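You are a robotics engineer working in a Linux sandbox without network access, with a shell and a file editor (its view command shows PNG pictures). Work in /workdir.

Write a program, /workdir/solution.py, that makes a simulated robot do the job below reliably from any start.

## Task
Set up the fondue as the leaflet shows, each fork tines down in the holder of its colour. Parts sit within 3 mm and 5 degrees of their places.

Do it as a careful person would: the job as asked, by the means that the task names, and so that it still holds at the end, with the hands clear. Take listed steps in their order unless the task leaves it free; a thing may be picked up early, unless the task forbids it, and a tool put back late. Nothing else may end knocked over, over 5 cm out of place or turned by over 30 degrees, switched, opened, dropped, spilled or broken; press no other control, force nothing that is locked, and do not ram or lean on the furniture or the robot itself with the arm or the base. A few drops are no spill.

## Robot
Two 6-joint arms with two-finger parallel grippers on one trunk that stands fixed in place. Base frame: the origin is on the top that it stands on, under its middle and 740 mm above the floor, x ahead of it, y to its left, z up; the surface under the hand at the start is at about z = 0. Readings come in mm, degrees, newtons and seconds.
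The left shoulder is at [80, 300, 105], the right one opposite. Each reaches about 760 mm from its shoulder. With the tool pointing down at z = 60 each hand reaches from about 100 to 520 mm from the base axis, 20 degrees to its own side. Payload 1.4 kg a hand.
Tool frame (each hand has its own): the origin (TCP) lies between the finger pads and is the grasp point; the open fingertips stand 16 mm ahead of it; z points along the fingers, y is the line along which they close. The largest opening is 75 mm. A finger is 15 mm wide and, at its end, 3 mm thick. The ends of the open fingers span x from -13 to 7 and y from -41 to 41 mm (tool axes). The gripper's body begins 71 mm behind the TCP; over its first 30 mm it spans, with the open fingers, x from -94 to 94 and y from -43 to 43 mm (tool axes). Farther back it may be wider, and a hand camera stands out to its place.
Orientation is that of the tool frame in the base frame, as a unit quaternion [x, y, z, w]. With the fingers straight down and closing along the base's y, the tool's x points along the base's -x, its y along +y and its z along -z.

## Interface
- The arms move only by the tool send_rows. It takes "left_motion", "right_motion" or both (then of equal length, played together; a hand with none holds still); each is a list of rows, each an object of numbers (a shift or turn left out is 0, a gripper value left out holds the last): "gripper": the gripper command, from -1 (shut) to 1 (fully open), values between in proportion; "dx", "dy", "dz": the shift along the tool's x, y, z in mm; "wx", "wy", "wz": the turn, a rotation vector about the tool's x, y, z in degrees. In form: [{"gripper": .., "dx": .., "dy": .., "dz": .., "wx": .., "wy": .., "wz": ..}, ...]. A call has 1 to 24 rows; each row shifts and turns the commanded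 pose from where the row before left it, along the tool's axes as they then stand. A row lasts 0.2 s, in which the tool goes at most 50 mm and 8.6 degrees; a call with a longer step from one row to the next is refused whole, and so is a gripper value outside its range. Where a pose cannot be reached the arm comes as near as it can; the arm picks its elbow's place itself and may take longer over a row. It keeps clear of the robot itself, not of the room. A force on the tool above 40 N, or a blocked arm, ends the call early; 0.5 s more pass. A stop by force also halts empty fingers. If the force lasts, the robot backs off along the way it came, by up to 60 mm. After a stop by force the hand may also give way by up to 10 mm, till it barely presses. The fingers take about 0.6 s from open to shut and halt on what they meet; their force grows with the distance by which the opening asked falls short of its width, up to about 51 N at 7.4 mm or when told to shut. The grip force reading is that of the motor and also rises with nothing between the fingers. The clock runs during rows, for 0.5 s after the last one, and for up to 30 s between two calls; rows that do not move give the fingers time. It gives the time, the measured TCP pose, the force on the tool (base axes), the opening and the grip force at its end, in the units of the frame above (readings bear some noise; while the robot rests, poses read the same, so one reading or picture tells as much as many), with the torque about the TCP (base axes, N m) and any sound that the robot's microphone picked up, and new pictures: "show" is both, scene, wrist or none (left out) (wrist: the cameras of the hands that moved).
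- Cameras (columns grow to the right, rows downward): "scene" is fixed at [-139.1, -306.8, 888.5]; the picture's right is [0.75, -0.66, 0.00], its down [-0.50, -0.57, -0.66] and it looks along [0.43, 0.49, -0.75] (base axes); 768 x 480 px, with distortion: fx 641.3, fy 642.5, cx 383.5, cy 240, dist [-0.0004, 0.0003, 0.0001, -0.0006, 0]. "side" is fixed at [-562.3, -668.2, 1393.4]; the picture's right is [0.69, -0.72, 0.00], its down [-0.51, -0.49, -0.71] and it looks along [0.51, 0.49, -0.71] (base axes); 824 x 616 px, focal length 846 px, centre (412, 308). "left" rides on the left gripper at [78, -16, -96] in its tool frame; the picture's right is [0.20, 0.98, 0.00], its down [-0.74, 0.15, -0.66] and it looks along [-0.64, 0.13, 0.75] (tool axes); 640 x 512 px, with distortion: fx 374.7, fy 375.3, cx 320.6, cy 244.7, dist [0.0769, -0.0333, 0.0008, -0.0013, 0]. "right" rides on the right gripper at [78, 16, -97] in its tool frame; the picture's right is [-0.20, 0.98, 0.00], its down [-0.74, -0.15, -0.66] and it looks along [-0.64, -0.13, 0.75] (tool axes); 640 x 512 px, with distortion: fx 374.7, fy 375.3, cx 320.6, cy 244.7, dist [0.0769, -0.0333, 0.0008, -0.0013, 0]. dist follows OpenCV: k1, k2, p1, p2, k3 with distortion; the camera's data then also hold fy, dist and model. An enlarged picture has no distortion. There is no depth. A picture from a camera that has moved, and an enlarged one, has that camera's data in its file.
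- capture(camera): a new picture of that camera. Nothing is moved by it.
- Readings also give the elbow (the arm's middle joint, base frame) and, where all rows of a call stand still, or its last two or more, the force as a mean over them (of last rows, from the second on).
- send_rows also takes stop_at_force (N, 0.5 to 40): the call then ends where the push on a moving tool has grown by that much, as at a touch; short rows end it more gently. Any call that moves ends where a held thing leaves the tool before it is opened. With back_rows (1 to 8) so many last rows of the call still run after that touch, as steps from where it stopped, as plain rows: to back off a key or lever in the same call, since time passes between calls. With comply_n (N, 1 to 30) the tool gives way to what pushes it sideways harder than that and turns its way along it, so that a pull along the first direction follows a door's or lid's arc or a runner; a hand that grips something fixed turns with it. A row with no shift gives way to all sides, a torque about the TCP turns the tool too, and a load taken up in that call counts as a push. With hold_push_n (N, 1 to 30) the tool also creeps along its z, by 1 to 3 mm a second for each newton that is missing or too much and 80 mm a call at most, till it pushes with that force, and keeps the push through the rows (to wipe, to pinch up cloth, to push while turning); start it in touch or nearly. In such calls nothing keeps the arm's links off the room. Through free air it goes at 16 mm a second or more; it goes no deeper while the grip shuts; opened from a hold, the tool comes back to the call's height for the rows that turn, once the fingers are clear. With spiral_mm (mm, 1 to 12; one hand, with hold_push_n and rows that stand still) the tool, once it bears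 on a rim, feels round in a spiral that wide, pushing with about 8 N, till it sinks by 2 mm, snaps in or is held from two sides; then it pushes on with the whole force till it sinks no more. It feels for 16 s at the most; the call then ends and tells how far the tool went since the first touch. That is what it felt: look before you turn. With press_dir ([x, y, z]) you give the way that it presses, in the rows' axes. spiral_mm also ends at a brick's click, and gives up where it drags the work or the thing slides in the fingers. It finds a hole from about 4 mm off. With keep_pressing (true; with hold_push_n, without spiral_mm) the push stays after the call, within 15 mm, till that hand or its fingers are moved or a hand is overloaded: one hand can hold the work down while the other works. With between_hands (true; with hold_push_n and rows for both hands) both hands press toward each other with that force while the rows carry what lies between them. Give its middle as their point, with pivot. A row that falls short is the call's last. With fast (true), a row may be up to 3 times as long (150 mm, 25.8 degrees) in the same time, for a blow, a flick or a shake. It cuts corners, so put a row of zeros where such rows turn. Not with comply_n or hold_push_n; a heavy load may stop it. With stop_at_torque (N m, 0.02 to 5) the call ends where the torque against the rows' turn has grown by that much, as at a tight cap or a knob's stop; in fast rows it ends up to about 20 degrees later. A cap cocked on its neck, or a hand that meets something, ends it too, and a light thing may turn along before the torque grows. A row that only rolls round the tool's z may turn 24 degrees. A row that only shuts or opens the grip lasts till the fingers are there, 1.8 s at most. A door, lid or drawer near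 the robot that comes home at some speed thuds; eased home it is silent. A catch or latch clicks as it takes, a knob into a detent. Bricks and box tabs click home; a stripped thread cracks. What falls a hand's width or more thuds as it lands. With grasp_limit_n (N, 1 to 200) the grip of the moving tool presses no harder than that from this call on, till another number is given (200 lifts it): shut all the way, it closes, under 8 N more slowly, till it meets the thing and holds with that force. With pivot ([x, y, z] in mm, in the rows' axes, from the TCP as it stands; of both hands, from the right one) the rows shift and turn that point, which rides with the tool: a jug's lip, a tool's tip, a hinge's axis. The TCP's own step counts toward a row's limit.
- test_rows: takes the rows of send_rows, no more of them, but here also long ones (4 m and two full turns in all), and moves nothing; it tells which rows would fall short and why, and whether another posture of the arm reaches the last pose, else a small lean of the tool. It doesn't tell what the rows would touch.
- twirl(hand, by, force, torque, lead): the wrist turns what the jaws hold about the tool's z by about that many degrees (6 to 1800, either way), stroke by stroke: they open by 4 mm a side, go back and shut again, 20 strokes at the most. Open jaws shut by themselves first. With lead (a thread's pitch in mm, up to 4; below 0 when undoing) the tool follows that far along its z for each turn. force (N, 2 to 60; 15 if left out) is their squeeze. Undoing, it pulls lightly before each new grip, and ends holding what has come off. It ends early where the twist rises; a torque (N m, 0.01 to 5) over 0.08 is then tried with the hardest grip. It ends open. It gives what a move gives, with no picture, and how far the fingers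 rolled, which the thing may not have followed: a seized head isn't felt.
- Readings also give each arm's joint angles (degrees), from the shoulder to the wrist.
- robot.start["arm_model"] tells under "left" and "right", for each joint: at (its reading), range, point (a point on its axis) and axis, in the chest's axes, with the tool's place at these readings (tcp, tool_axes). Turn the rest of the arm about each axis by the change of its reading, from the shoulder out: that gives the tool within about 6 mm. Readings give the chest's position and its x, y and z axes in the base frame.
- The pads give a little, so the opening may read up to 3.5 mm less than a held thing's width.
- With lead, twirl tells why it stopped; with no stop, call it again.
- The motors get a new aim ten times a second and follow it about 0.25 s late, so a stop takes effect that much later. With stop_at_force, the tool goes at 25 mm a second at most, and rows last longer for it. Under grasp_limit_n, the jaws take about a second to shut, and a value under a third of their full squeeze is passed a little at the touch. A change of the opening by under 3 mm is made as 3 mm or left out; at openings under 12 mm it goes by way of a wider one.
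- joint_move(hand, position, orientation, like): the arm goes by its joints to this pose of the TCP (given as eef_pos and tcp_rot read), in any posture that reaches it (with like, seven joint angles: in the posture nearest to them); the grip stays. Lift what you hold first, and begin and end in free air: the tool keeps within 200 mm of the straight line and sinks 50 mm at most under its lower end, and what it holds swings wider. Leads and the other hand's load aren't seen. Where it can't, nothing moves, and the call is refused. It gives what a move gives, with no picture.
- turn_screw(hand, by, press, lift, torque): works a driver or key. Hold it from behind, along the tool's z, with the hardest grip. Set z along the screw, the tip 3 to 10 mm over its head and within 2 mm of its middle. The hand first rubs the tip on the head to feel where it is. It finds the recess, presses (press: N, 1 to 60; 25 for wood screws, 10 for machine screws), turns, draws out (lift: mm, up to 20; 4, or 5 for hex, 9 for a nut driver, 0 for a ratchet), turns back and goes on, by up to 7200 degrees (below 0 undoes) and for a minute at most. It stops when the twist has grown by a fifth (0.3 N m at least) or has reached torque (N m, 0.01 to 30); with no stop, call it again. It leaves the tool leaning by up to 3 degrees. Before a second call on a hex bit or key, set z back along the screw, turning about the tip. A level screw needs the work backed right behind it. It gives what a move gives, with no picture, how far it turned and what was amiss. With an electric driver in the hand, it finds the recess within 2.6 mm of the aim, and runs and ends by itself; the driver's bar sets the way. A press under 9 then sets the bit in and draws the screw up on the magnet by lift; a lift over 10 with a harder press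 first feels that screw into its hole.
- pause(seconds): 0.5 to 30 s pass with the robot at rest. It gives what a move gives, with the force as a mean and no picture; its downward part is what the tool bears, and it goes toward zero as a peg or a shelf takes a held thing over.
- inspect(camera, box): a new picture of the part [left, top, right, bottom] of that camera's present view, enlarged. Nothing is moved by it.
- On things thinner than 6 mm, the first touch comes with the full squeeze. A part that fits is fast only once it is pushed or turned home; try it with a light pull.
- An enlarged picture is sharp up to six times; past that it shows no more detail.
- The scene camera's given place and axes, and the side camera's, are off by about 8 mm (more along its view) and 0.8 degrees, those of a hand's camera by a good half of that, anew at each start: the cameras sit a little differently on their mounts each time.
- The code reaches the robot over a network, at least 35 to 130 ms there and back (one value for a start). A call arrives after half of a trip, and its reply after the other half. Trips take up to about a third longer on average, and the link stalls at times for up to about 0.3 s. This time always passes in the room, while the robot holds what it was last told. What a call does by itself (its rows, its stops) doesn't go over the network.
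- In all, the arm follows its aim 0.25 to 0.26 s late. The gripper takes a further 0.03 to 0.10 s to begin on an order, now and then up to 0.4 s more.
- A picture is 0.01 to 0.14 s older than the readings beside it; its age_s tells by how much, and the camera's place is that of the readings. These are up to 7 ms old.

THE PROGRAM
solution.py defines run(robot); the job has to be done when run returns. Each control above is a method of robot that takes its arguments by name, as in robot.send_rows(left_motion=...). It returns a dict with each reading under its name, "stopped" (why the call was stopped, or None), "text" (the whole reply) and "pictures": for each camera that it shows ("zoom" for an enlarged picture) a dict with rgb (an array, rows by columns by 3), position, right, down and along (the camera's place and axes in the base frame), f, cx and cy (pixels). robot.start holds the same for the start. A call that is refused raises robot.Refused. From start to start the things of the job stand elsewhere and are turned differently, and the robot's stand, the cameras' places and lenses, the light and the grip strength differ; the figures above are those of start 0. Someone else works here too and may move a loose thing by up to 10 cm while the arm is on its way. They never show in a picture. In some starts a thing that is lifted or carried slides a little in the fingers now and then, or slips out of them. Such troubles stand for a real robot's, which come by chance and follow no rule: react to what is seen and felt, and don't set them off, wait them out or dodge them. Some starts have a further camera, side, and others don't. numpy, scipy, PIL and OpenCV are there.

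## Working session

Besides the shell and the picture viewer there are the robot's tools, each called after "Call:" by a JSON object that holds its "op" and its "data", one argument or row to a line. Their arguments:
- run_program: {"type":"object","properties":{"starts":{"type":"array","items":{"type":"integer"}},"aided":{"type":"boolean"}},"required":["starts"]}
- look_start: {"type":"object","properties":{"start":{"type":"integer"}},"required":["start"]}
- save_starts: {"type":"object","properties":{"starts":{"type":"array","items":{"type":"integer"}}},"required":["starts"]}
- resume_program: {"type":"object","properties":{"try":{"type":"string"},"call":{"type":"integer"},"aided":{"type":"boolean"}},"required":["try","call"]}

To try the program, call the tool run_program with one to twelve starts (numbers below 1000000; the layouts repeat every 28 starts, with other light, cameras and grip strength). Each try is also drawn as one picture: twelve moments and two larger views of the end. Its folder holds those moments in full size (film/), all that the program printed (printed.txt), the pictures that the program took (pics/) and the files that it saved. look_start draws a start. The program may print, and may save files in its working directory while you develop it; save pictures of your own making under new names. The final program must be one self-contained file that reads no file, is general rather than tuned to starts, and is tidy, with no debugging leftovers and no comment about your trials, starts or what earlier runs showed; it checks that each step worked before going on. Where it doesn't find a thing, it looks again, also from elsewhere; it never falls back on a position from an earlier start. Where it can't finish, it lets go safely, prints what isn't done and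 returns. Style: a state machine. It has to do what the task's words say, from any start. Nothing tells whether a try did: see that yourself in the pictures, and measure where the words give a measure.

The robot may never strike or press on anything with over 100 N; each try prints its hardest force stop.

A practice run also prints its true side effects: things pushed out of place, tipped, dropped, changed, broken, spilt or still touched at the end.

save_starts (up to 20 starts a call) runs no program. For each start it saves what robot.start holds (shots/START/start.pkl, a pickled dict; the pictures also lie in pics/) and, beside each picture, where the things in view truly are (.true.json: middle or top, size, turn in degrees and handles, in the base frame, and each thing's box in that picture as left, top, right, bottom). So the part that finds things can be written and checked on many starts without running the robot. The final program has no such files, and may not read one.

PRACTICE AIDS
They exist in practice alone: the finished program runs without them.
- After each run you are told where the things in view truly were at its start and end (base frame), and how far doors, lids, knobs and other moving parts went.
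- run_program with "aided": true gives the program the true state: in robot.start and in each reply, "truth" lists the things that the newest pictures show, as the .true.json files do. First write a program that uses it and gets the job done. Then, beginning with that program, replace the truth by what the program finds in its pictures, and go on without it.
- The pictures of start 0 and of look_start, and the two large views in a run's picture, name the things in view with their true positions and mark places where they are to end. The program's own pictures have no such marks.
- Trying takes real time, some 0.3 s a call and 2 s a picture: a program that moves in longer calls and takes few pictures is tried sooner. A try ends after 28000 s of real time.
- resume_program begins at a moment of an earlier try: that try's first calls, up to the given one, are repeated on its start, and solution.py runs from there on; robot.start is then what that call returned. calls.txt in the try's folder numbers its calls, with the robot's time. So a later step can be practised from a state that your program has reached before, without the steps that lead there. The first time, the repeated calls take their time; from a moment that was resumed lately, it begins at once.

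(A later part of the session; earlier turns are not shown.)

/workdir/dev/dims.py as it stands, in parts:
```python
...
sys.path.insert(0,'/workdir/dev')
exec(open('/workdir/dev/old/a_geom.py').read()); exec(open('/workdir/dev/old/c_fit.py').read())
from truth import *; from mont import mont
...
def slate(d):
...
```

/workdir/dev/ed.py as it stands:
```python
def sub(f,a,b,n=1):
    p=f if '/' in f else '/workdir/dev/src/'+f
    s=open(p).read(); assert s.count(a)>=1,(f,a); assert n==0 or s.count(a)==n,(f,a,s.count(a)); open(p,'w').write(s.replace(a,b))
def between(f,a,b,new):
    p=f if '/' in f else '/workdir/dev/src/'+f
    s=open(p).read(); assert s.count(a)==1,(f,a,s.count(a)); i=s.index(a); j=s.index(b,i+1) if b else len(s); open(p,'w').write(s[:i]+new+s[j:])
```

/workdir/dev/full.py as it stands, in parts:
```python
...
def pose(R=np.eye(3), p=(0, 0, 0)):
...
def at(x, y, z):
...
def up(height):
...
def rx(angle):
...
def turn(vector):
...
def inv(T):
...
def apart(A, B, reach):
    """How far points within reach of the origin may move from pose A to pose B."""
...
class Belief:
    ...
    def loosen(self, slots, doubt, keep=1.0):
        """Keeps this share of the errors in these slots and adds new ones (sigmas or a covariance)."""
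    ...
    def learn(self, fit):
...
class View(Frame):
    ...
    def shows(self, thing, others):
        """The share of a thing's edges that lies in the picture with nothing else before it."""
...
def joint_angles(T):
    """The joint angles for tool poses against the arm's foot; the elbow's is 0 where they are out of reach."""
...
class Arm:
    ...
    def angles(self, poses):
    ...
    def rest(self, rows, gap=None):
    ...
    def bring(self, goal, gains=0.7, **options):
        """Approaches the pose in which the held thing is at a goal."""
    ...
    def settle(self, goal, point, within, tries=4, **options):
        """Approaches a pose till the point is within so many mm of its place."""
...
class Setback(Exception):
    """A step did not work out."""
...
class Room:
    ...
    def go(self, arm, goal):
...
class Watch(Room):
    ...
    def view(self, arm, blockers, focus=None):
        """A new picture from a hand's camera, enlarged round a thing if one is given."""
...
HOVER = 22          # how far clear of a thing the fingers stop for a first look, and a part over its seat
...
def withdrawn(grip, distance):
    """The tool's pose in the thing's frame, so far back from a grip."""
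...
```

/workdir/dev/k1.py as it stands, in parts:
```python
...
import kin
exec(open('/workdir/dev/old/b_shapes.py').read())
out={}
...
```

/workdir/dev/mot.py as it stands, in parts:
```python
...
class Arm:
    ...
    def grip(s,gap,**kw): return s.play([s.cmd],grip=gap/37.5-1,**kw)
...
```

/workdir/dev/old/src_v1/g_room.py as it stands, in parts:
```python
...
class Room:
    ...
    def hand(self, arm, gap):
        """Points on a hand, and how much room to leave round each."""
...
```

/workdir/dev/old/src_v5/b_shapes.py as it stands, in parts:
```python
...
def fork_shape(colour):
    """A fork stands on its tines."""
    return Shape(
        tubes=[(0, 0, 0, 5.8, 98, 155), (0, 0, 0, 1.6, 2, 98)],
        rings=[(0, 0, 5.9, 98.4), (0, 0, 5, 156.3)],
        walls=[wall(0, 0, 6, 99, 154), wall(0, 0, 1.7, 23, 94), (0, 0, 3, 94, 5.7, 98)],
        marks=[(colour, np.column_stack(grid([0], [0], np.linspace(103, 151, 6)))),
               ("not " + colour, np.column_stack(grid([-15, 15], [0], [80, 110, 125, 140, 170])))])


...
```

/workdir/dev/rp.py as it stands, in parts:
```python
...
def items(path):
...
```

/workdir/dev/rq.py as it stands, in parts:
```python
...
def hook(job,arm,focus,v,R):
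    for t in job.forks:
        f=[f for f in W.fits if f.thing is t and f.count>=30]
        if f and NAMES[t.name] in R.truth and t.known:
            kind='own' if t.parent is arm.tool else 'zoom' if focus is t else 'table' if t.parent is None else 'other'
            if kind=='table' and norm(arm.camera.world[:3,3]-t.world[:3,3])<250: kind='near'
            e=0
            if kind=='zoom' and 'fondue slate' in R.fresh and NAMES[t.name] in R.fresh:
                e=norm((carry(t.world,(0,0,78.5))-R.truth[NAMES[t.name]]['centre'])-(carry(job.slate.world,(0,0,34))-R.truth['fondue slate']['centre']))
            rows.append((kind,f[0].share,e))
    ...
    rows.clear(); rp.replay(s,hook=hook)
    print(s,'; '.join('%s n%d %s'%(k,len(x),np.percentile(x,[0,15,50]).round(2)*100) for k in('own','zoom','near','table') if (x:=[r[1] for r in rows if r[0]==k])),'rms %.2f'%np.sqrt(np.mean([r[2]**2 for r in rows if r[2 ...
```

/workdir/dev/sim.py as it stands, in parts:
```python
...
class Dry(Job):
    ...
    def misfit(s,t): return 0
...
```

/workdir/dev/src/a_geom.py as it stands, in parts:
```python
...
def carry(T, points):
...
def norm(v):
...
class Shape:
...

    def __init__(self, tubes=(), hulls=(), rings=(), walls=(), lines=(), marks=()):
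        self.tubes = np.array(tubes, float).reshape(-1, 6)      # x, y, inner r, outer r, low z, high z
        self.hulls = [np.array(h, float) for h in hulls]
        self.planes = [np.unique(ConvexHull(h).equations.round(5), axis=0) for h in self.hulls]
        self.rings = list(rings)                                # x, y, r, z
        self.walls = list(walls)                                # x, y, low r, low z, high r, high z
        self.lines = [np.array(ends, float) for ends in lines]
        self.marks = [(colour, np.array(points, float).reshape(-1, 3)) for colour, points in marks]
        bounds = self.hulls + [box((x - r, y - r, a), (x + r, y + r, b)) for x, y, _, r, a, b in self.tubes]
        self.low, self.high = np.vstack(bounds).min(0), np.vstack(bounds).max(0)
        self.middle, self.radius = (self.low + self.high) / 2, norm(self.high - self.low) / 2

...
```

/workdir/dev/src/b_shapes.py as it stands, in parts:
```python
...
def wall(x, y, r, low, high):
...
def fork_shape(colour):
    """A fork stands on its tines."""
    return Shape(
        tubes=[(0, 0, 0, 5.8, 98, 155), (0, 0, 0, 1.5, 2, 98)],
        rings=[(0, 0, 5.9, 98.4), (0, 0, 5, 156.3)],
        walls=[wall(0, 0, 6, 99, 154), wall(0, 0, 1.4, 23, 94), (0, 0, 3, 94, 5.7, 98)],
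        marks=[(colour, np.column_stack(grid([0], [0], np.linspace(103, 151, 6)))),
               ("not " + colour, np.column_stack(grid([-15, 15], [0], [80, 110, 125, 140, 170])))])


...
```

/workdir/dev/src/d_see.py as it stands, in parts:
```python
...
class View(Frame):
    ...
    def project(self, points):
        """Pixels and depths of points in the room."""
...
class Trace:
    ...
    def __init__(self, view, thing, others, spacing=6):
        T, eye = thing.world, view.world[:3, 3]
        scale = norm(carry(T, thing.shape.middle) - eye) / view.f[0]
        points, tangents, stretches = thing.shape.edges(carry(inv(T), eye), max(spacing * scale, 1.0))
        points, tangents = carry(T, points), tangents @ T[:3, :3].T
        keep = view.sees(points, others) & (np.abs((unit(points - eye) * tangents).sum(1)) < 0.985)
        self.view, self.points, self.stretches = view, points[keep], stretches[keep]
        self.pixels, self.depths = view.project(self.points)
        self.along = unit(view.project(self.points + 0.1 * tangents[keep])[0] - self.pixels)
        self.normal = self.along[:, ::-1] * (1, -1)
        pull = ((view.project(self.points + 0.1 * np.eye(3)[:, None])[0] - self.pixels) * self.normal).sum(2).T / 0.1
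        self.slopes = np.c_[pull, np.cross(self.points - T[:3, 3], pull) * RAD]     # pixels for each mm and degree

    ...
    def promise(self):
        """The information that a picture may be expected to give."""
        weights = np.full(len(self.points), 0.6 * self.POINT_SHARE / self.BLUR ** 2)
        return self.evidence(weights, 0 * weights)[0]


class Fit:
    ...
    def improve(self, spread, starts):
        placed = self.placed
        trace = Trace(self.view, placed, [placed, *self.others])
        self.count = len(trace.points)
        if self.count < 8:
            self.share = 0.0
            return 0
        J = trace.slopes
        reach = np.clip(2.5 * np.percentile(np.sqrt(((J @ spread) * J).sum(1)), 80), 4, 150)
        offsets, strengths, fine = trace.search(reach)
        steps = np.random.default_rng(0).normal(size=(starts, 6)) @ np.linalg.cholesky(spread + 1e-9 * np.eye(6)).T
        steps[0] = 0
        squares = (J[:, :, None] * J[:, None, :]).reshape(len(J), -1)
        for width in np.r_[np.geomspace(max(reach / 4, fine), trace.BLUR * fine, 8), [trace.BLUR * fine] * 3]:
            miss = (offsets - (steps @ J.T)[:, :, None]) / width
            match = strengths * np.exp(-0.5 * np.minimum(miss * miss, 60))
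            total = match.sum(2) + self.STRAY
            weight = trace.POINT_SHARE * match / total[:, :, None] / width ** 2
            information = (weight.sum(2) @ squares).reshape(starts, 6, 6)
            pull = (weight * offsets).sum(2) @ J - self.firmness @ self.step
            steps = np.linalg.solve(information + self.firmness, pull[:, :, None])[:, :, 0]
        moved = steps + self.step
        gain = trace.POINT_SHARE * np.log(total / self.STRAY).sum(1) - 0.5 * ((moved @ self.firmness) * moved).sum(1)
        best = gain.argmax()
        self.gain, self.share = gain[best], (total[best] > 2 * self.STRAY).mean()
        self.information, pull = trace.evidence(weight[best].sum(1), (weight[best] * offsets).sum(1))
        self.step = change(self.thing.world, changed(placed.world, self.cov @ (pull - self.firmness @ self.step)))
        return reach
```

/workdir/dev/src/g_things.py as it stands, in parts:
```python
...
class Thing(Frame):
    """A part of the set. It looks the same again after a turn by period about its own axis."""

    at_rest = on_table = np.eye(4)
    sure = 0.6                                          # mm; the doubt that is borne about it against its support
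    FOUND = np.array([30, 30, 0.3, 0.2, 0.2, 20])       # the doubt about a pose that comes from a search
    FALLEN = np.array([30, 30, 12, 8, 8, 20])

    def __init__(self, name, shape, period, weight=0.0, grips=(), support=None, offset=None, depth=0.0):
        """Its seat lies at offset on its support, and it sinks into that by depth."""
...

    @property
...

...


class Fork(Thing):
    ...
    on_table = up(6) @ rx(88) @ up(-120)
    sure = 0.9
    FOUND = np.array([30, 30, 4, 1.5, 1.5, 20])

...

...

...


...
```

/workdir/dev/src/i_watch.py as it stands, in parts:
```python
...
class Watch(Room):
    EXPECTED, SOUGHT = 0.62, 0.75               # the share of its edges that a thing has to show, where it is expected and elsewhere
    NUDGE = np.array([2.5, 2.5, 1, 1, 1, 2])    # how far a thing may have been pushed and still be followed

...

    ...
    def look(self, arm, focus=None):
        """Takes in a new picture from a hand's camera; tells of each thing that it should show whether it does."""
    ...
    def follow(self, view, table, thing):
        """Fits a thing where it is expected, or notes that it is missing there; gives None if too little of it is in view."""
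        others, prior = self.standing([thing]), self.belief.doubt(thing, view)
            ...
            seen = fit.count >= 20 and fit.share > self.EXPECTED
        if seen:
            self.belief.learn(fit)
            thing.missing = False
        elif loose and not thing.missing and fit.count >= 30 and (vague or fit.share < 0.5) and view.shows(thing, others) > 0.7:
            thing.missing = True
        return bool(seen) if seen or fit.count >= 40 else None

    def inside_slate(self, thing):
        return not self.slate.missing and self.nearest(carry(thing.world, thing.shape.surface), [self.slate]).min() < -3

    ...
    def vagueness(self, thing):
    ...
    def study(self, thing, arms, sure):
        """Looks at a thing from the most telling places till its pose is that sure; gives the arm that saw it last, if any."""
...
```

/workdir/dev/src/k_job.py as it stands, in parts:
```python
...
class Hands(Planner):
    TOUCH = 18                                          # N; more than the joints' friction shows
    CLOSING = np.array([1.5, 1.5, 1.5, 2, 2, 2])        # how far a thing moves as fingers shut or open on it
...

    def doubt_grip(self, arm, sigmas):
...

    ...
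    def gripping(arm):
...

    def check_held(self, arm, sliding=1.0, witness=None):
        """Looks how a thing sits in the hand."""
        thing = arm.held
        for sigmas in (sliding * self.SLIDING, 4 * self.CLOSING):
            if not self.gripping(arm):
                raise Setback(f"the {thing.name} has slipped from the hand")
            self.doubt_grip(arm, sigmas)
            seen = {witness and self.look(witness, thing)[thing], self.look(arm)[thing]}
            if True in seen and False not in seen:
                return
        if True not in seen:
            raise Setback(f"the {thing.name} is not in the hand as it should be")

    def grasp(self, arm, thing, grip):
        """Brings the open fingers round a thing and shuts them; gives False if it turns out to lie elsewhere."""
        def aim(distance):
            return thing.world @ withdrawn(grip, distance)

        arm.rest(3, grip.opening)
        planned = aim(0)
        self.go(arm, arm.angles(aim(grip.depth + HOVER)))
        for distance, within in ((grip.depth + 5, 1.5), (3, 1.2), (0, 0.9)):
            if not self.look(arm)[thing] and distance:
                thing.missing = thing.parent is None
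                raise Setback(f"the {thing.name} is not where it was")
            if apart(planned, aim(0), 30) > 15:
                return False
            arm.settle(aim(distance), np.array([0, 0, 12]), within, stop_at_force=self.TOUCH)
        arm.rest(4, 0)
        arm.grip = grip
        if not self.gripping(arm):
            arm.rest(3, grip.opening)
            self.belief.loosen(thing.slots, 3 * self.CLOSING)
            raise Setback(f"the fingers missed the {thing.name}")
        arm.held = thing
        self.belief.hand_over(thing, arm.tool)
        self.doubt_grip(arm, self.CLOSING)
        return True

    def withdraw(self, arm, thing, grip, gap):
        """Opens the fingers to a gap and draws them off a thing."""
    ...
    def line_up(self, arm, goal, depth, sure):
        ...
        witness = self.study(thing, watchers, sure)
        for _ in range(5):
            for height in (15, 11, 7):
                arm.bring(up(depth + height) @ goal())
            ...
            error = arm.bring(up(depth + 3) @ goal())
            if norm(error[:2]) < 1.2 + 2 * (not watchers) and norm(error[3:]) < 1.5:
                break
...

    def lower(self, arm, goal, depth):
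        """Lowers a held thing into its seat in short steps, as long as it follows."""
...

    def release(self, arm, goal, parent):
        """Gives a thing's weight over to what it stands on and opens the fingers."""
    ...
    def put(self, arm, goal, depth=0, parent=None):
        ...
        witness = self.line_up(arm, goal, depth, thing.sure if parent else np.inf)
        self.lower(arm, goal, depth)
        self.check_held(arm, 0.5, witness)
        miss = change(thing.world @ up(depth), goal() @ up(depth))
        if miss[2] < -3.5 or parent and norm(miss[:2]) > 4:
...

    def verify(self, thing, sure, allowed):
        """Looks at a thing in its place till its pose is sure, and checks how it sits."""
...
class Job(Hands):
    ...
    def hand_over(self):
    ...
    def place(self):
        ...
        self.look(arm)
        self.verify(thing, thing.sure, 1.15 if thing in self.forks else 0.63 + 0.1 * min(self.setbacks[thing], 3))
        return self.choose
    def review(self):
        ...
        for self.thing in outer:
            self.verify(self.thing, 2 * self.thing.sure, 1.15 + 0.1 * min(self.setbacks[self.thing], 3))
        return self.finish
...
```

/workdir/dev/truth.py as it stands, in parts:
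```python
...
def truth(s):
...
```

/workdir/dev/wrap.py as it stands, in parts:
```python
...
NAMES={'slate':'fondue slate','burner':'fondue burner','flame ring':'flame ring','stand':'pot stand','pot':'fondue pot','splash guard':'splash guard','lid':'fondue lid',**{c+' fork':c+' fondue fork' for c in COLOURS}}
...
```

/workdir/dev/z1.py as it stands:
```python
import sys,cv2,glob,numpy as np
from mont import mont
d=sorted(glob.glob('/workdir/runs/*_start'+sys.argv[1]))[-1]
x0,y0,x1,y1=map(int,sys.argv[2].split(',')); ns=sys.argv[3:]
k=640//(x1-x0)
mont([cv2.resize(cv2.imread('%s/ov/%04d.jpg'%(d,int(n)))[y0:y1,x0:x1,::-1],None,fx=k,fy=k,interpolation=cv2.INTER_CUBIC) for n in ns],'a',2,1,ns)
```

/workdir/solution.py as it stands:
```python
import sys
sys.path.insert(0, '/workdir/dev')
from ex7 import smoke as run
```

```bash
cd /workdir/dev; export OMP_NUM_THREADS=1 OPENBLAS_NUM_THREADS=1
python - <<'E'
from ed import *
sub('b_shapes.py','wall(0, 0, 1.4, 23, 94)','wall(0, 0, 1.7, 23, 94)'); sub('b_shapes.py','(0, 0, 0, 1.5, 2, 98)','(0, 0, 0, 1.6, 2, 98)')
sub('a_geom.py','lines=(), marks=()):\n','lines=(), marks=(), blur=0.0):\n        self.blur = blur                                        # mm by which gloss may shift an edge\n')
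sub('b_shapes.py','[80, 110, 125, 140, 170])))])','[80, 110, 125, 140, 170])))],\n        blur=0.35)')
sub('d_see.py','        self.pixels, self.depths = view.project(self.points)\n','        self.blur = np.hypot(self.BLUR, thing.shape.blur / scale)\n        self.pixels, self.depths = view.project(self.points)\n')
sub('d_see.py','self.POINT_SHARE / self.BLUR ** 2','self.POINT_SHARE / self.blur ** 2')
sub('d_see.py','trace.BLUR','trace.blur',0)
sub('/workdir/dev/rq.py',"e=norm((carry(t.world,(0,0,78.5))-R.truth[NAMES[t.name]]['centre'])-(carry(job.slate.world,(0,0,34))-R.truth['fondue slate']['centre']))","e=norm(((carry(t.world,(0,0,78.5))-R.truth[NAMES[t.name]]['centre'])-(carry(job.slate.world,(0,0,34))-R.truth['fondue slate']['centre']))[:2])")
sub('/workdir/dev/rq.py',"np.sqrt(np.mean([r[2]**2 for r in rows if r[2]]))","np.median([r[2] for r in rows if r[2]])")
E
t(){ python rq.py 57 66 & python rq.py 59 44; wait; }
t; sed -i 's/blur=0.35/blur=0.5/' src/b_shapes.py; t
```

```text
57 own n17 [58. 64. 72.]; zoom n19 [86. 91. 95.]; near n18 [58. 72. 81.]; table n8 [ 3. 75. 87.] rms 2.32
66 own n11 [80. 84. 86.]; zoom n8 [85. 86. 94.]; near n15 [34. 81. 87.]; table n15 [53. 78. 89.] rms 4.52
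59 own n19 [88. 94. 96.]; zoom n21 [90. 94. 96.]; near n11 [90. 91. 93.]; table n18 [74. 78. 87.] rms 3.98
44 own n13 [79. 81. 85.]; zoom n19 [76. 90. 94.]; near n17 [62. 68. 82.]; table n47 [58. 67. 78.] rms 3.57
57 own n17 [64. 69. 75.]; zoom n19 [86. 89. 92.]; near n18 [80. 84. 87.]; table n8 [ 5. 75. 88.] rms 1.94
66 own n11 [84. 85. 89.]; zoom n8 [88. 89. 93.]; near n15 [78. 80. 87.]; table n13 [85. 86. 91.] rms 4.59
59 own n19 [89. 94. 97.]; zoom n21 [90. 95. 96.]; near n11 [90. 91. 92.]; table n18 [77. 79. 87.] rms 3.98
44 own n13 [79. 82. 85.]; zoom n19 [78. 91. 95.]; near n17 [67. 70. 87.]; table n47 [61. 69. 82.] rms 3.45
```

```bash
cd /workdir/dev; export OMP_NUM_THREADS=1 OPENBLAS_NUM_THREADS=1; sed -i 's/blur=0.5/blur=0.45/' src/b_shapes.py; cat > j8.py <<'E'
import sys,glob,numpy as np
from wrap import *
from rp import items
d=sorted(glob.glob('/workdir/runs/*_start'+sys.argv[1]))[-1]; name=sys.argv[2]; a,b=map(int,sys.argv[3:5])
np.set_printoptions(precision=2,suppress=True,linewidth=200,floatmode='fixed',sign='+')
foot=at(60,300*(1 if name=='left' else -1),104.8); rd=lambda r:pose(Rotation.from_quat(r[name+'_tcp_rot']).as_matrix(),r[name+'_eef_pos'])
R=list(items(d+'/rec.pkl')); C=rd(R[0]); qc0=qr0=0
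for n,r in enumerate(R):
    if not n or name+'_eef_pos' not in r: continue
    rows=r['call'].get(name+'_motion') or []
    for w in rows: C=C@pose(turn([w['wx'],w['wy'],w['wz']]),[w['dx'],w['dy'],w['dz']])
    if rows and r['stopped']: C=rd(r)
    qc,qr=joint_angles(inv(foot)@C),joint_angles(inv(foot)@rd(r))
    if a<=n<=b and (rows or r['name']=='pause'): print(n,len(rows),'dcmd',qc-qc0,'lag',qr-qc,'xyz %s'%(rd(r)[:3,3]-C[:3,3]).round(1))
    qc0,qr0=qc,qr
E
python j8.py 59 right 138 182 | sed 's/0\././g'
```

```text
138 2 dcmd [+.09 -.40 +2.53 -2.04 -.00 +.03] lag [+.11 -.55 +1.37 -.78 -.32 +.33] xyz [-1.60 +.10 -.60]
139 1 dcmd [+.26 -.12 +.82 -.36 +.30 -.36] lag [+.02 -.41 +1.70 -1.22 -.51 +.55] xyz [-.60 -.20 -2.60]
140 1 dcmd [+.07 +.09 +.40 -.13 +.35 -.44] lag [+.03 -.62 +2.19 -1.82 -.72 +1.08] xyz [-.50 +.00 -2.20]
141 0 dcmd [+.00 +.00 +.00 +.00 +.00 +.00] lag [-.01 -.36 +1.66 -1.57 -.73 +.73] xyz [+.10 -.10 -2.00]
144 1 dcmd [-.04 +.08 +.72 -.51 -.05 -.33] lag [-.01 -.93 +2.55 -1.76 -.59 +1.33] xyz [-.70 -.60 -1.70]
145 4 dcmd [-.11 +1.76 -7.84 +6.15 +.07 -.26] lag [+.07 -1.84 +3.73 -3.28 -.67 +1.30] xyz [-1.00 +.10 +1.80]
146 2 dcmd [-.06 -.62 +2.95 -2.24 +.01 -.05] lag [+.04 -1.07 +1.68 -1.07 -.60 +.91] xyz [-1.30 -.40 +3.60]
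147 2 dcmd [-.20 -.33 +2.45 -1.84 +.03 -.02] lag [+.14 -.29 +.38 -.36 -.56 +.78] xyz [-1.00 +.80 +2.60]
148 1 dcmd [+.00 -.61 +2.19 -1.66 -.01 +.14] lag [+.10 +.56 -1.37 +1.62 -.52 -.05] xyz [-1.10 +.50 +2.50]
149 0 dcmd [+.00 +.00 +.00 +.00 +.00 +.00] lag [+.10 +.36 -.91 +1.04 -.55 +.20] xyz [-.90 +.60 +2.40]
152 1 dcmd [+.02 -.72 +2.34 -2.41 -.08 +.69] lag [+.04 +.93 -1.71 +2.74 -.44 -.73] xyz [-1.40 -.50 +.20]
153 4 dcmd [+.04 +.55 -5.63 +4.28 -.04 +.42] lag [+.01 +.20 +.41 +.57 -.34 -.78] xyz [-1.40 -.70 -3.00]
154 2 dcmd [+.03 -.43 +2.41 -1.96 -.00 +.12] lag [+.02 +.19 +.11 +.67 -.21 -.48] xyz [-1.20 -.50 -1.90]
155 1 dcmd [+.15 -.31 +1.18 -.98 -.14 +.31] lag [+.01 +.15 +.47 +.24 -.18 -.60] xyz [-1.10 -.50 -3.20]
156 1 dcmd [+.36 -.26 +1.10 -.88 -.18 +.29] lag [-.05 +.58 -.17 +.61 -.02 -.48] xyz [+.20 -.40 -4.50]
157 0 dcmd [+.00 +.00 +.00 +.00 +.00 +.00] lag [-.04 +.03 +.87 -.71 +.02 +.16] xyz [+.40 -.10 -4.30]
160 1 dcmd [-.05 -.12 +.84 -.57 -.08 -.21] lag [-.01 -.23 +1.27 -.52 +.05 +.19] xyz [-.60 -.60 -4.10]
161 4 dcmd [-.14 +1.69 -7.57 +6.33 -.13 -.62] lag [-.01 -.23 +.22 -.70 +.15 +.11] xyz [+.60 +.20 +.90]
163 2 dcmd [+.00 +.00 +.00 +.00 +.00 +.00] lag [-.02 -.17 +.26 +.09 +.20 -.26] xyz [-.30 -.50 -.40]
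165 1 dcmd [-.26 -.23 +1.62 -.62 -.26 +.10] lag [+.10 +.52 -1.54 +1.06 +.56 -.43] xyz [-.30 +.90 +.70]
166 0 dcmd [+.00 +.00 +.00 +.00 +.00 +.00] lag [+.09 +.26 -.94 +.58 +.50 -.24] xyz [-.30 +.80 +.50]
170 0 dcmd [+.00 +.00 +.00 +.00 +.00 +.00] lag [+.06 +.45 -1.15 +.92 +.48 -.38] xyz [-.20 +.60 -.30]
172 2 dcmd [+.00 -.48 +2.97 -2.11 +.19 -.03] lag [+.07 +.80 -1.00 +1.47 +.31 -.81] xyz [-.80 +.20 -3.70]
173 1 dcmd [-.03 -.17 +.27 -.96 -.03 +.22] lag [+.08 +1.09 -1.79 +2.21 +.29 -1.21] xyz [-1.00 +.30 -2.80]
174 1 dcmd [-.04 -.52 +1.89 -1.91 -.04 +.39] lag [+.16 +.95 -1.33 +2.25 +.36 -1.23] xyz [-2.00 +.40 -4.00]
175 0 dcmd [+.00 +.00 +.00 +.00 +.00 +.00] lag [+.15 +1.00 -1.39 +2.13 +.29 -1.26] xyz [-1.80 +.50 -3.90]
178 1 dcmd [+.03 -.34 +1.16 -1.30 -.10 +.24] lag [+.17 -.43 +1.60 -1.12 +.45 +.73] xyz [-1.30 +.90 -4.80]
179 1 dcmd [+.05 +.37 +.24 -.01 +.01 -.84] lag [+.11 +.24 -.75 +.20 +.36 +.21] xyz [+.20 +1.30 +.40]
181 2 dcmd [+.00 +.00 +.00 +.00 +.00 +.00] lag [+.11 -.15 +.12 -.62 +.33 +.48] xyz [+.00 +1.20 +.10]
182 7 dcmd [-.00 -7.31 -.29 +.10 +.03 +.00] lag [+.02 +.26 +.52 -.13 +.26 -.06] xyz [+.50 +.50 -5.50]
```

```bash
cd /workdir/dev; export OMP_NUM_THREADS=1 OPENBLAS_NUM_THREADS=1
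python - <<'E'
from ed import *
sub('i_watch.py','''gives None if too little of it is in view."""''','''gives None if the view leaves that open."""''')
sub('i_watch.py','''        if seen:
            self.belief.learn(fit)
            thing.missing = False
        elif loose and not thing.missing and fit.count >= 30 and (vague or fit.share < 0.5) and view.shows(thing, others) > 0.7:
            thing.missing = True
        return bool(seen) if seen or fit.count >= 40 else None
''','''        if seen:
            self.belief.learn(fit)
            thing.missing = False
            return True
        absent = fit.share < self.ABSENT or vague and loose
        if absent and loose and not thing.missing and fit.count >= 30 and view.shows(thing, others) > 0.7:
            thing.missing = True
        return False if absent and fit.count >= 40 else None
''')
sub('i_watch.py','''    NUDGE = np''','''    ABSENT = 0.5                                # the share below which it is not there
    NUDGE = np''')
sub('g_things.py','''    sure = 0.9
''','''    resting = at(0, 2, 0) @ rx(-1.5)        # it leans least if its tines stand at the side to which it leans
    sure = 1.1
''')
sub('g_things.py','at_rest = on_table = np.eye(4)','at_rest = on_table = resting = np.eye(4)            # its poses where it is found, on the bare table and in its seat')
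between('k_job.py','    def check_held(','    def withdraw(','''    def check_held(self, arm, sliding=1.0, witness=None):
        """Looks how a thing sits in the hand."""
        thing = arm.held
        for sigmas in (sliding * self.SLIDING, 4 * self.CLOSING):
            if not self.gripping(arm):
                raise Setback(f"the {thing.name} has slipped from the hand")
            self.doubt_grip(arm, sigmas)
            seen = {witness and self.look(witness, thing)[thing], self.look(arm)[thing]}
            if False not in seen:
                return
        if True not in seen:
            raise Setback(f"the {thing.name} is not in the hand as it should be")

    def grasp(self, arm, thing, grip):
        """Brings the open fingers round a thing and shuts them; gives False if it turns out to lie elsewhere."""
        def aim(distance):
            return thing.world @ withdrawn(grip, distance)

        arm.rest(3, grip.opening)
        planned, seen = aim(0), []
        self.go(arm, arm.angles(aim(grip.depth + HOVER)))
        for distance, within in ((grip.depth + 5, 1.5), (3, 1.2), (0, 0.9)):
            seen.append(self.look(arm)[thing])
            if distance and (False in seen or True not in seen):
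                thing.missing = thing.parent is None
                raise Setback(f"the {thing.name} is not where it was")
            if apart(planned, aim(0), 30) > 15:
                return False
            arm.settle(aim(distance), np.array([0, 0, 12]), within, stop_at_force=self.TOUCH)
        arm.rest(4, 0)
        arm.grip = grip
        if not self.gripping(arm):
            arm.rest(3, grip.opening)
            self.belief.loosen(thing.slots, 3 * self.CLOSING)
            raise Setback(f"the fingers missed the {thing.name}")
        arm.held = thing
        self.belief.hand_over(thing, arm.tool)
        self.doubt_grip(arm, self.CLOSING)
        return True

''')
sub('k_job.py','TOUCH = 18 ','TOUCH = 24 ')
sub('k_job.py','''        for _ in range(5):
            for height in (15, 11, 7):''','''        for within in (1.3, 1.6, 1.9, 2.2, 2.6):
            for height in (15, 11, 7):''')
sub('k_job.py','norm(error[:2]) < 1.2 + 2 * (not watchers) and norm(error[3:]) < 1.5:','norm(error[:2]) < within + 2 * (not watchers) and norm(error[3:]) < within:')
between('k_job.py','    def lower(','    def release(','''    def lower(self, arm, goal, depth, resting):
        """Lowers a held thing into its seat in short steps, as long as it follows; near the end it takes its resting pose."""
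        thing, height, step = arm.held, depth + 3, 5
        while height > 0:
            height, step = max(height - step, 0), 9 if 18 < height < depth - 10 else 5
            error = arm.bring(up(height) @ goal() @ (resting if height < 20 else np.eye(4)), 0.4, stop_at_force=self.TOUCH)
            if error[2] < -7 or norm(error[:2]) > 6:
                raise Setback(f"the {thing.name} does not go down")
        arm.settle(goal() @ resting @ inv(thing.T), thing.T[:3, 3], 0.9, 3, stop_at_force=self.TOUCH)

''')
sub('k_job.py','''        self.lower(arm, goal, depth)
''','''        resting = thing.resting if parent else np.eye(4)
        self.lower(arm, goal, depth, resting)
''')
sub('k_job.py','goal() @ up(depth))','goal() @ resting @ up(depth))')
between('k_job.py','    def verify(','\n\n# ----','''    def verify(self, thing, allowed, haste=1):
        """Looks at a thing in its place and checks how it sits; the more setbacks it has had, the more is allowed."""
        thing.placed = False
        self.study(thing, self.arms, haste * thing.sure)
        if self.misfit(thing) > allowed - 0.25:
            self.study(thing, self.arms, thing.sure)
        if self.vagueness(thing) > 3:
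            self.belief.hand_over(thing, None)
            thing.missing = thing.fallen = True
            raise Setback(f"the {thing.name} is not to be seen in its place")
        if self.misfit(thing) > allowed + 0.1 * min(self.setbacks[thing], 3):
            raise Setback(f"the {thing.name} does not sit right")
        thing.placed = True
''')
sub('k_job.py','self.verify(thing, thing.sure, 1.15 if thing in self.forks else 0.63 + 0.1 * min(self.setbacks[thing], 3))','self.verify(thing, 0.94 if thing in self.forks else 0.63, 1.3)')
sub('k_job.py','self.verify(self.thing, 2 * self.thing.sure, 1.15 + 0.1 * min(self.setbacks[self.thing], 3))','self.verify(self.thing, 1, 2)')
E
cat w1.py sim.py; python build.py; python w1.py 2>&1 | tail -5
```

```text
"""wrapper smoke test on the dry sim"""
import wrap as W,sim,sys,os,types
from sim import *
os.makedirs('/tmp/w1',exist_ok=True); os.chdir('/tmp/w1')
M=W.M
s=0; T={**truth(28),**truth(0)}
class F(Fake):
    def send_rows(s,**o):
        r=super().send_rows(**o); r['truth']=list(T.values()); r['pictures']={}; return r
R=F(start(s)); R.X={}
class Inner(M.Job):
    seenby=False
    sight_fingers,look,vagueness=Dry.sight_fingers,Dry.look,Dry.vagueness
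    def grasp(s,arm,thing,grip): R.width=grip.width; return super().grasp(arm,thing,grip)
import importlib
Base=getattr(importlib.import_module(sys.argv[1]),"Ex") if len(sys.argv)>1 else W.Dev
class D(Base,Inner): pictures=False; lastview=None
W.Log.f=open('log.txt','w'); W.Ev.f=open('events.pkl','wb')
Rc=W.Rec(R); Rc.X={}; J=D(Rc); R.job=J; J.looks=0; J.story=[]; J.truth={t:tpose(T[NAMES[t.name]]) for t in J.things}
J.run()
"""Kinematic dry run of the planner with true places."""
from rep import *
from truth import start
import sys,json,traceback
def extras(s,T):
    l=s%28; off={1:(0,200),10:(50,250),5:(-50,-50)}.get(l,(-50,0) if l in(7,8,11,13,14,19,20,22,23) else (0,0))
    wedge=Shape(hulls=[np.vstack([box((-210,-96,0),(210,96,2)),box((-210,20,263),(210,96,265))])])
    wedge2=Shape(hulls=[np.vstack([box((-210,-96,0),(210,96,2)),box((-210,20,263),(210,96,265))])])
    X={'mill':Frame(at(236+off[0],-406+off[1],0),shape=Shape(hulls=[box((-65,-67,0),(65,67,125)),box((-90,-14,100),(14,14,145))])),
       'cone':Frame(at(288+off[0],-286+off[1],0),shape=Shape([(0,0,0,17,0,33)])),
       'leafM':Frame(at(446+off[0],-496+off[1],0)@rz(-109),shape=wedge),
       'leafF':Frame(at(612,176,0)@rz(-94) if l==5 else at(694+off[0],232+off[1],0)@rz(-109),shape=wedge)}
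    mid=np.mean([T[c+' fondue fork']['centre'] for c in COLOURS],0)
    X['rest']=Frame(at(mid[0],mid[1],0)@rz(T['blue fondue fork']['yaw'])@at(0,-10,0),shape=Shape(hulls=[box((-67,-60,0),(67,60,4)),box((-67,-52,0),(67,-44,12)),box((-67,34,0),(67,42,12))]))
    return X
class Fake:
    class Refused(Exception): pass
    def __init__(s,st): s.start=st; s.r={k:v for k,v in st.items() if k!='pictures'}; s.r['stopped']=None; s.rows=0; s.calls=0; s.worst={}; s.cmd={}
    def send_rows(s,left_motion=None,right_motion=None,**o):
        J=s.job; arm=J.arms[left_motion is None]; n=arm.name; T=s.cmd.get(n,arm.read_pose(s.r)); qs=[]; s.calls+=1
        for r in left_motion or right_motion:
            d=np.array([r[k] for k in('dx','dy','dz','wx','wy','wz')]); assert norm(d[:3])<=50 and norm(d[3:])<=8.6,d
            T=T@pose(turn(d[3:]),d[:3]); s.rows+=1; qs.append(joint_angles(inv(arm.drawn_foot)@T)+arm.tool.errors(arm.tool.read))
            if 'gripper' in r:
                g=(r['gripper']+1)*37.5; s.r[n+'_finger_gap']=max(g,s.width) if g==0 else g
        s.cmd[n]=T; qc=joint_angles(inv(arm.drawn_foot)@T); T=arm.drawn_foot@link_poses(qc+arm.sag(qc))[6]
        s.r[n+'_eef_pos']=T[:3,3]; s.r[n+'_tcp_rot']=Rotation.from_matrix(T[:3,:3]).as_quat()
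        qs=np.array(qs); poses=[arm.foot.world@T for T in link_poses(qs)]
        pts=np.vstack([J.finger_skin+np.outer(np.sign(J.finger_skin[:,1]+1e-9),(0,arm.gap/2,0)),arm.body_skin]+([carry(arm.held.T,arm.held.shape.surface)] if arm.held and arm.held.parent is arm.tool else []))
        P=np.concatenate([carry(poses[6],pts)]+[carry(poses[i],J.link_skins[i]) for i in(1,2,3,4)],1)
        for k,o in s.X.items():
            if k=='rest' and J.thing in J.forks or not J.awake: continue
            D=J.nearest(P,[o]); d=D.min(); row,col=np.unravel_index(D.argmin(),D.shape); part=np.searchsorted(np.cumsum([len(pts)]+[len(J.link_skins[i]) for i in(1,2,3,4)]),col,'right')
            if d<s.worst.get(k,(45,))[0]: s.worst[k]=(round(d),n[0]+str(part),qs[row].round().astype(int).tolist(),J.thing.name[:5] if J.thing else 'survey',[f.name for f in traceback.extract_stack() if f.filename.endswith('full.py')][2:-2][:3])
        return dict(s.r)
    def pause(s,**o): return dict(s.r)
class Dry(Job):
    def sight_fingers(s,arm): return True
    def route(s,arm,goal):
        t=time.time()
        try: r=super().route(arm,goal); s.vias[len(r)]+=1; return r
        finally: s.rt+=time.time()-t; s.rmax=max(s.rmax,time.time()-t)
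    rt=rmax=0
    def vias(s): return collections.Counter()
    def vagueness(s,t): return 1 if t.parent is not s.slate and (t in s.forks or t.name=='pot') and not s.seenby else 0
    def misfit(s,t): return 0
    seenby=False
    def put(s,*a): s.seenby=False; return super().put(*a)
    def look(s,arm,focus=None):
        s.looks+=1; seen=collections.defaultdict(lambda:None)
        if focus and focus.parent is not s.slate and focus.parent is not arm.tool and not arm.held and norm(focus.world[:3,3]-s.seat(focus)[:3,3])<100 and not s.seenby:
            s.seenby=True; e=arm.camera.world[:3,3]-focus.world[:3,3]; s.story.append('w%d/%d'%(90-angle_between(e,UP),norm(e)))
        for t in s.things:
            if not t.known and framed(arm.camera.world,carry(s.truth[t],[t.shape.middle]),600)[0]:
                t.T=s.truth[t]; t.known=True
            if t.known: t.missing=False; seen[t]=True
        s.bare_votes[framed(arm.camera.world,TABLE,600)&(s.nearest(TABLE+(0,0,1),[*arm.robot.X.values(),*[Frame(t.world if t.known else s.truth[t],shape=t.shape) for t in s.things]])>22)&(TABLE[:,0]<660)&(TABLE[:,0]>110)]=1; s.claim([t for t in s.standing() if t.parent is None])
        for f,h in zip(s.forks,HOLDERS): f.offset=(*h,HOLDER_FLOOR)
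        return seen
    def grasp(s,arm,thing,grip):
        arm.robot.width=grip.width; tilt=angle_between((thing.world@grip.pose)[:3,2],-UP)
        s.story.append('%s:%s%d'%(thing.name[:3] if grip.kind!='take' else '>',arm.name[0].upper(),tilt)); return super().grasp(arm,thing,grip)
    def set_down(s): r=super().set_down(); s.story.append('(%d,%d)'%tuple(carry(s.thing.world,s.thing.shape.middle)[:2])); return r
    def best_outlook(s,arm,thing,eyes):
        t=time.time(); r=super().best_outlook(arm,thing,eyes); s.story.append('[%.2f %.1fs]'%(r[0],time.time()-t)); return r
if __name__=='__main__':
  for s in map(int,sys.argv[1:]):
    T=truth(s); 
    for o in (s+28,s-28):
        if 0<=o<40: T={**truth(o),**T}
    if any(n not in T for n in NAMES.values()): print(s,'no truth',[n for n in NAMES.values() if n not in T]); continue
    R=Fake(start(s)); J=Dry(R); R.job=J; R.X=extras(s,T); J.looks=0; J.story=[]; t0=time.time()
    J.truth={t:tpose(T[NAMES[t.name]]) for t in J.things}
    J.run(); print(s,' '.join(J.story),'|',R.calls,R.rows,J.looks,'%ds route %d max %d'%(time.time()-t0,J.rt,J.rmax),sorted(J.vias.items()),{k:v for k,v in R.worst.items() if v[0]<15},flush=True)
The fondue is set up.
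```

```bash
cd /workdir; printf "import sys\nsys.path.insert(0,'/workdir/dev')\nfrom wrap import run\n" > solution.py
```

```text
(no output)
```

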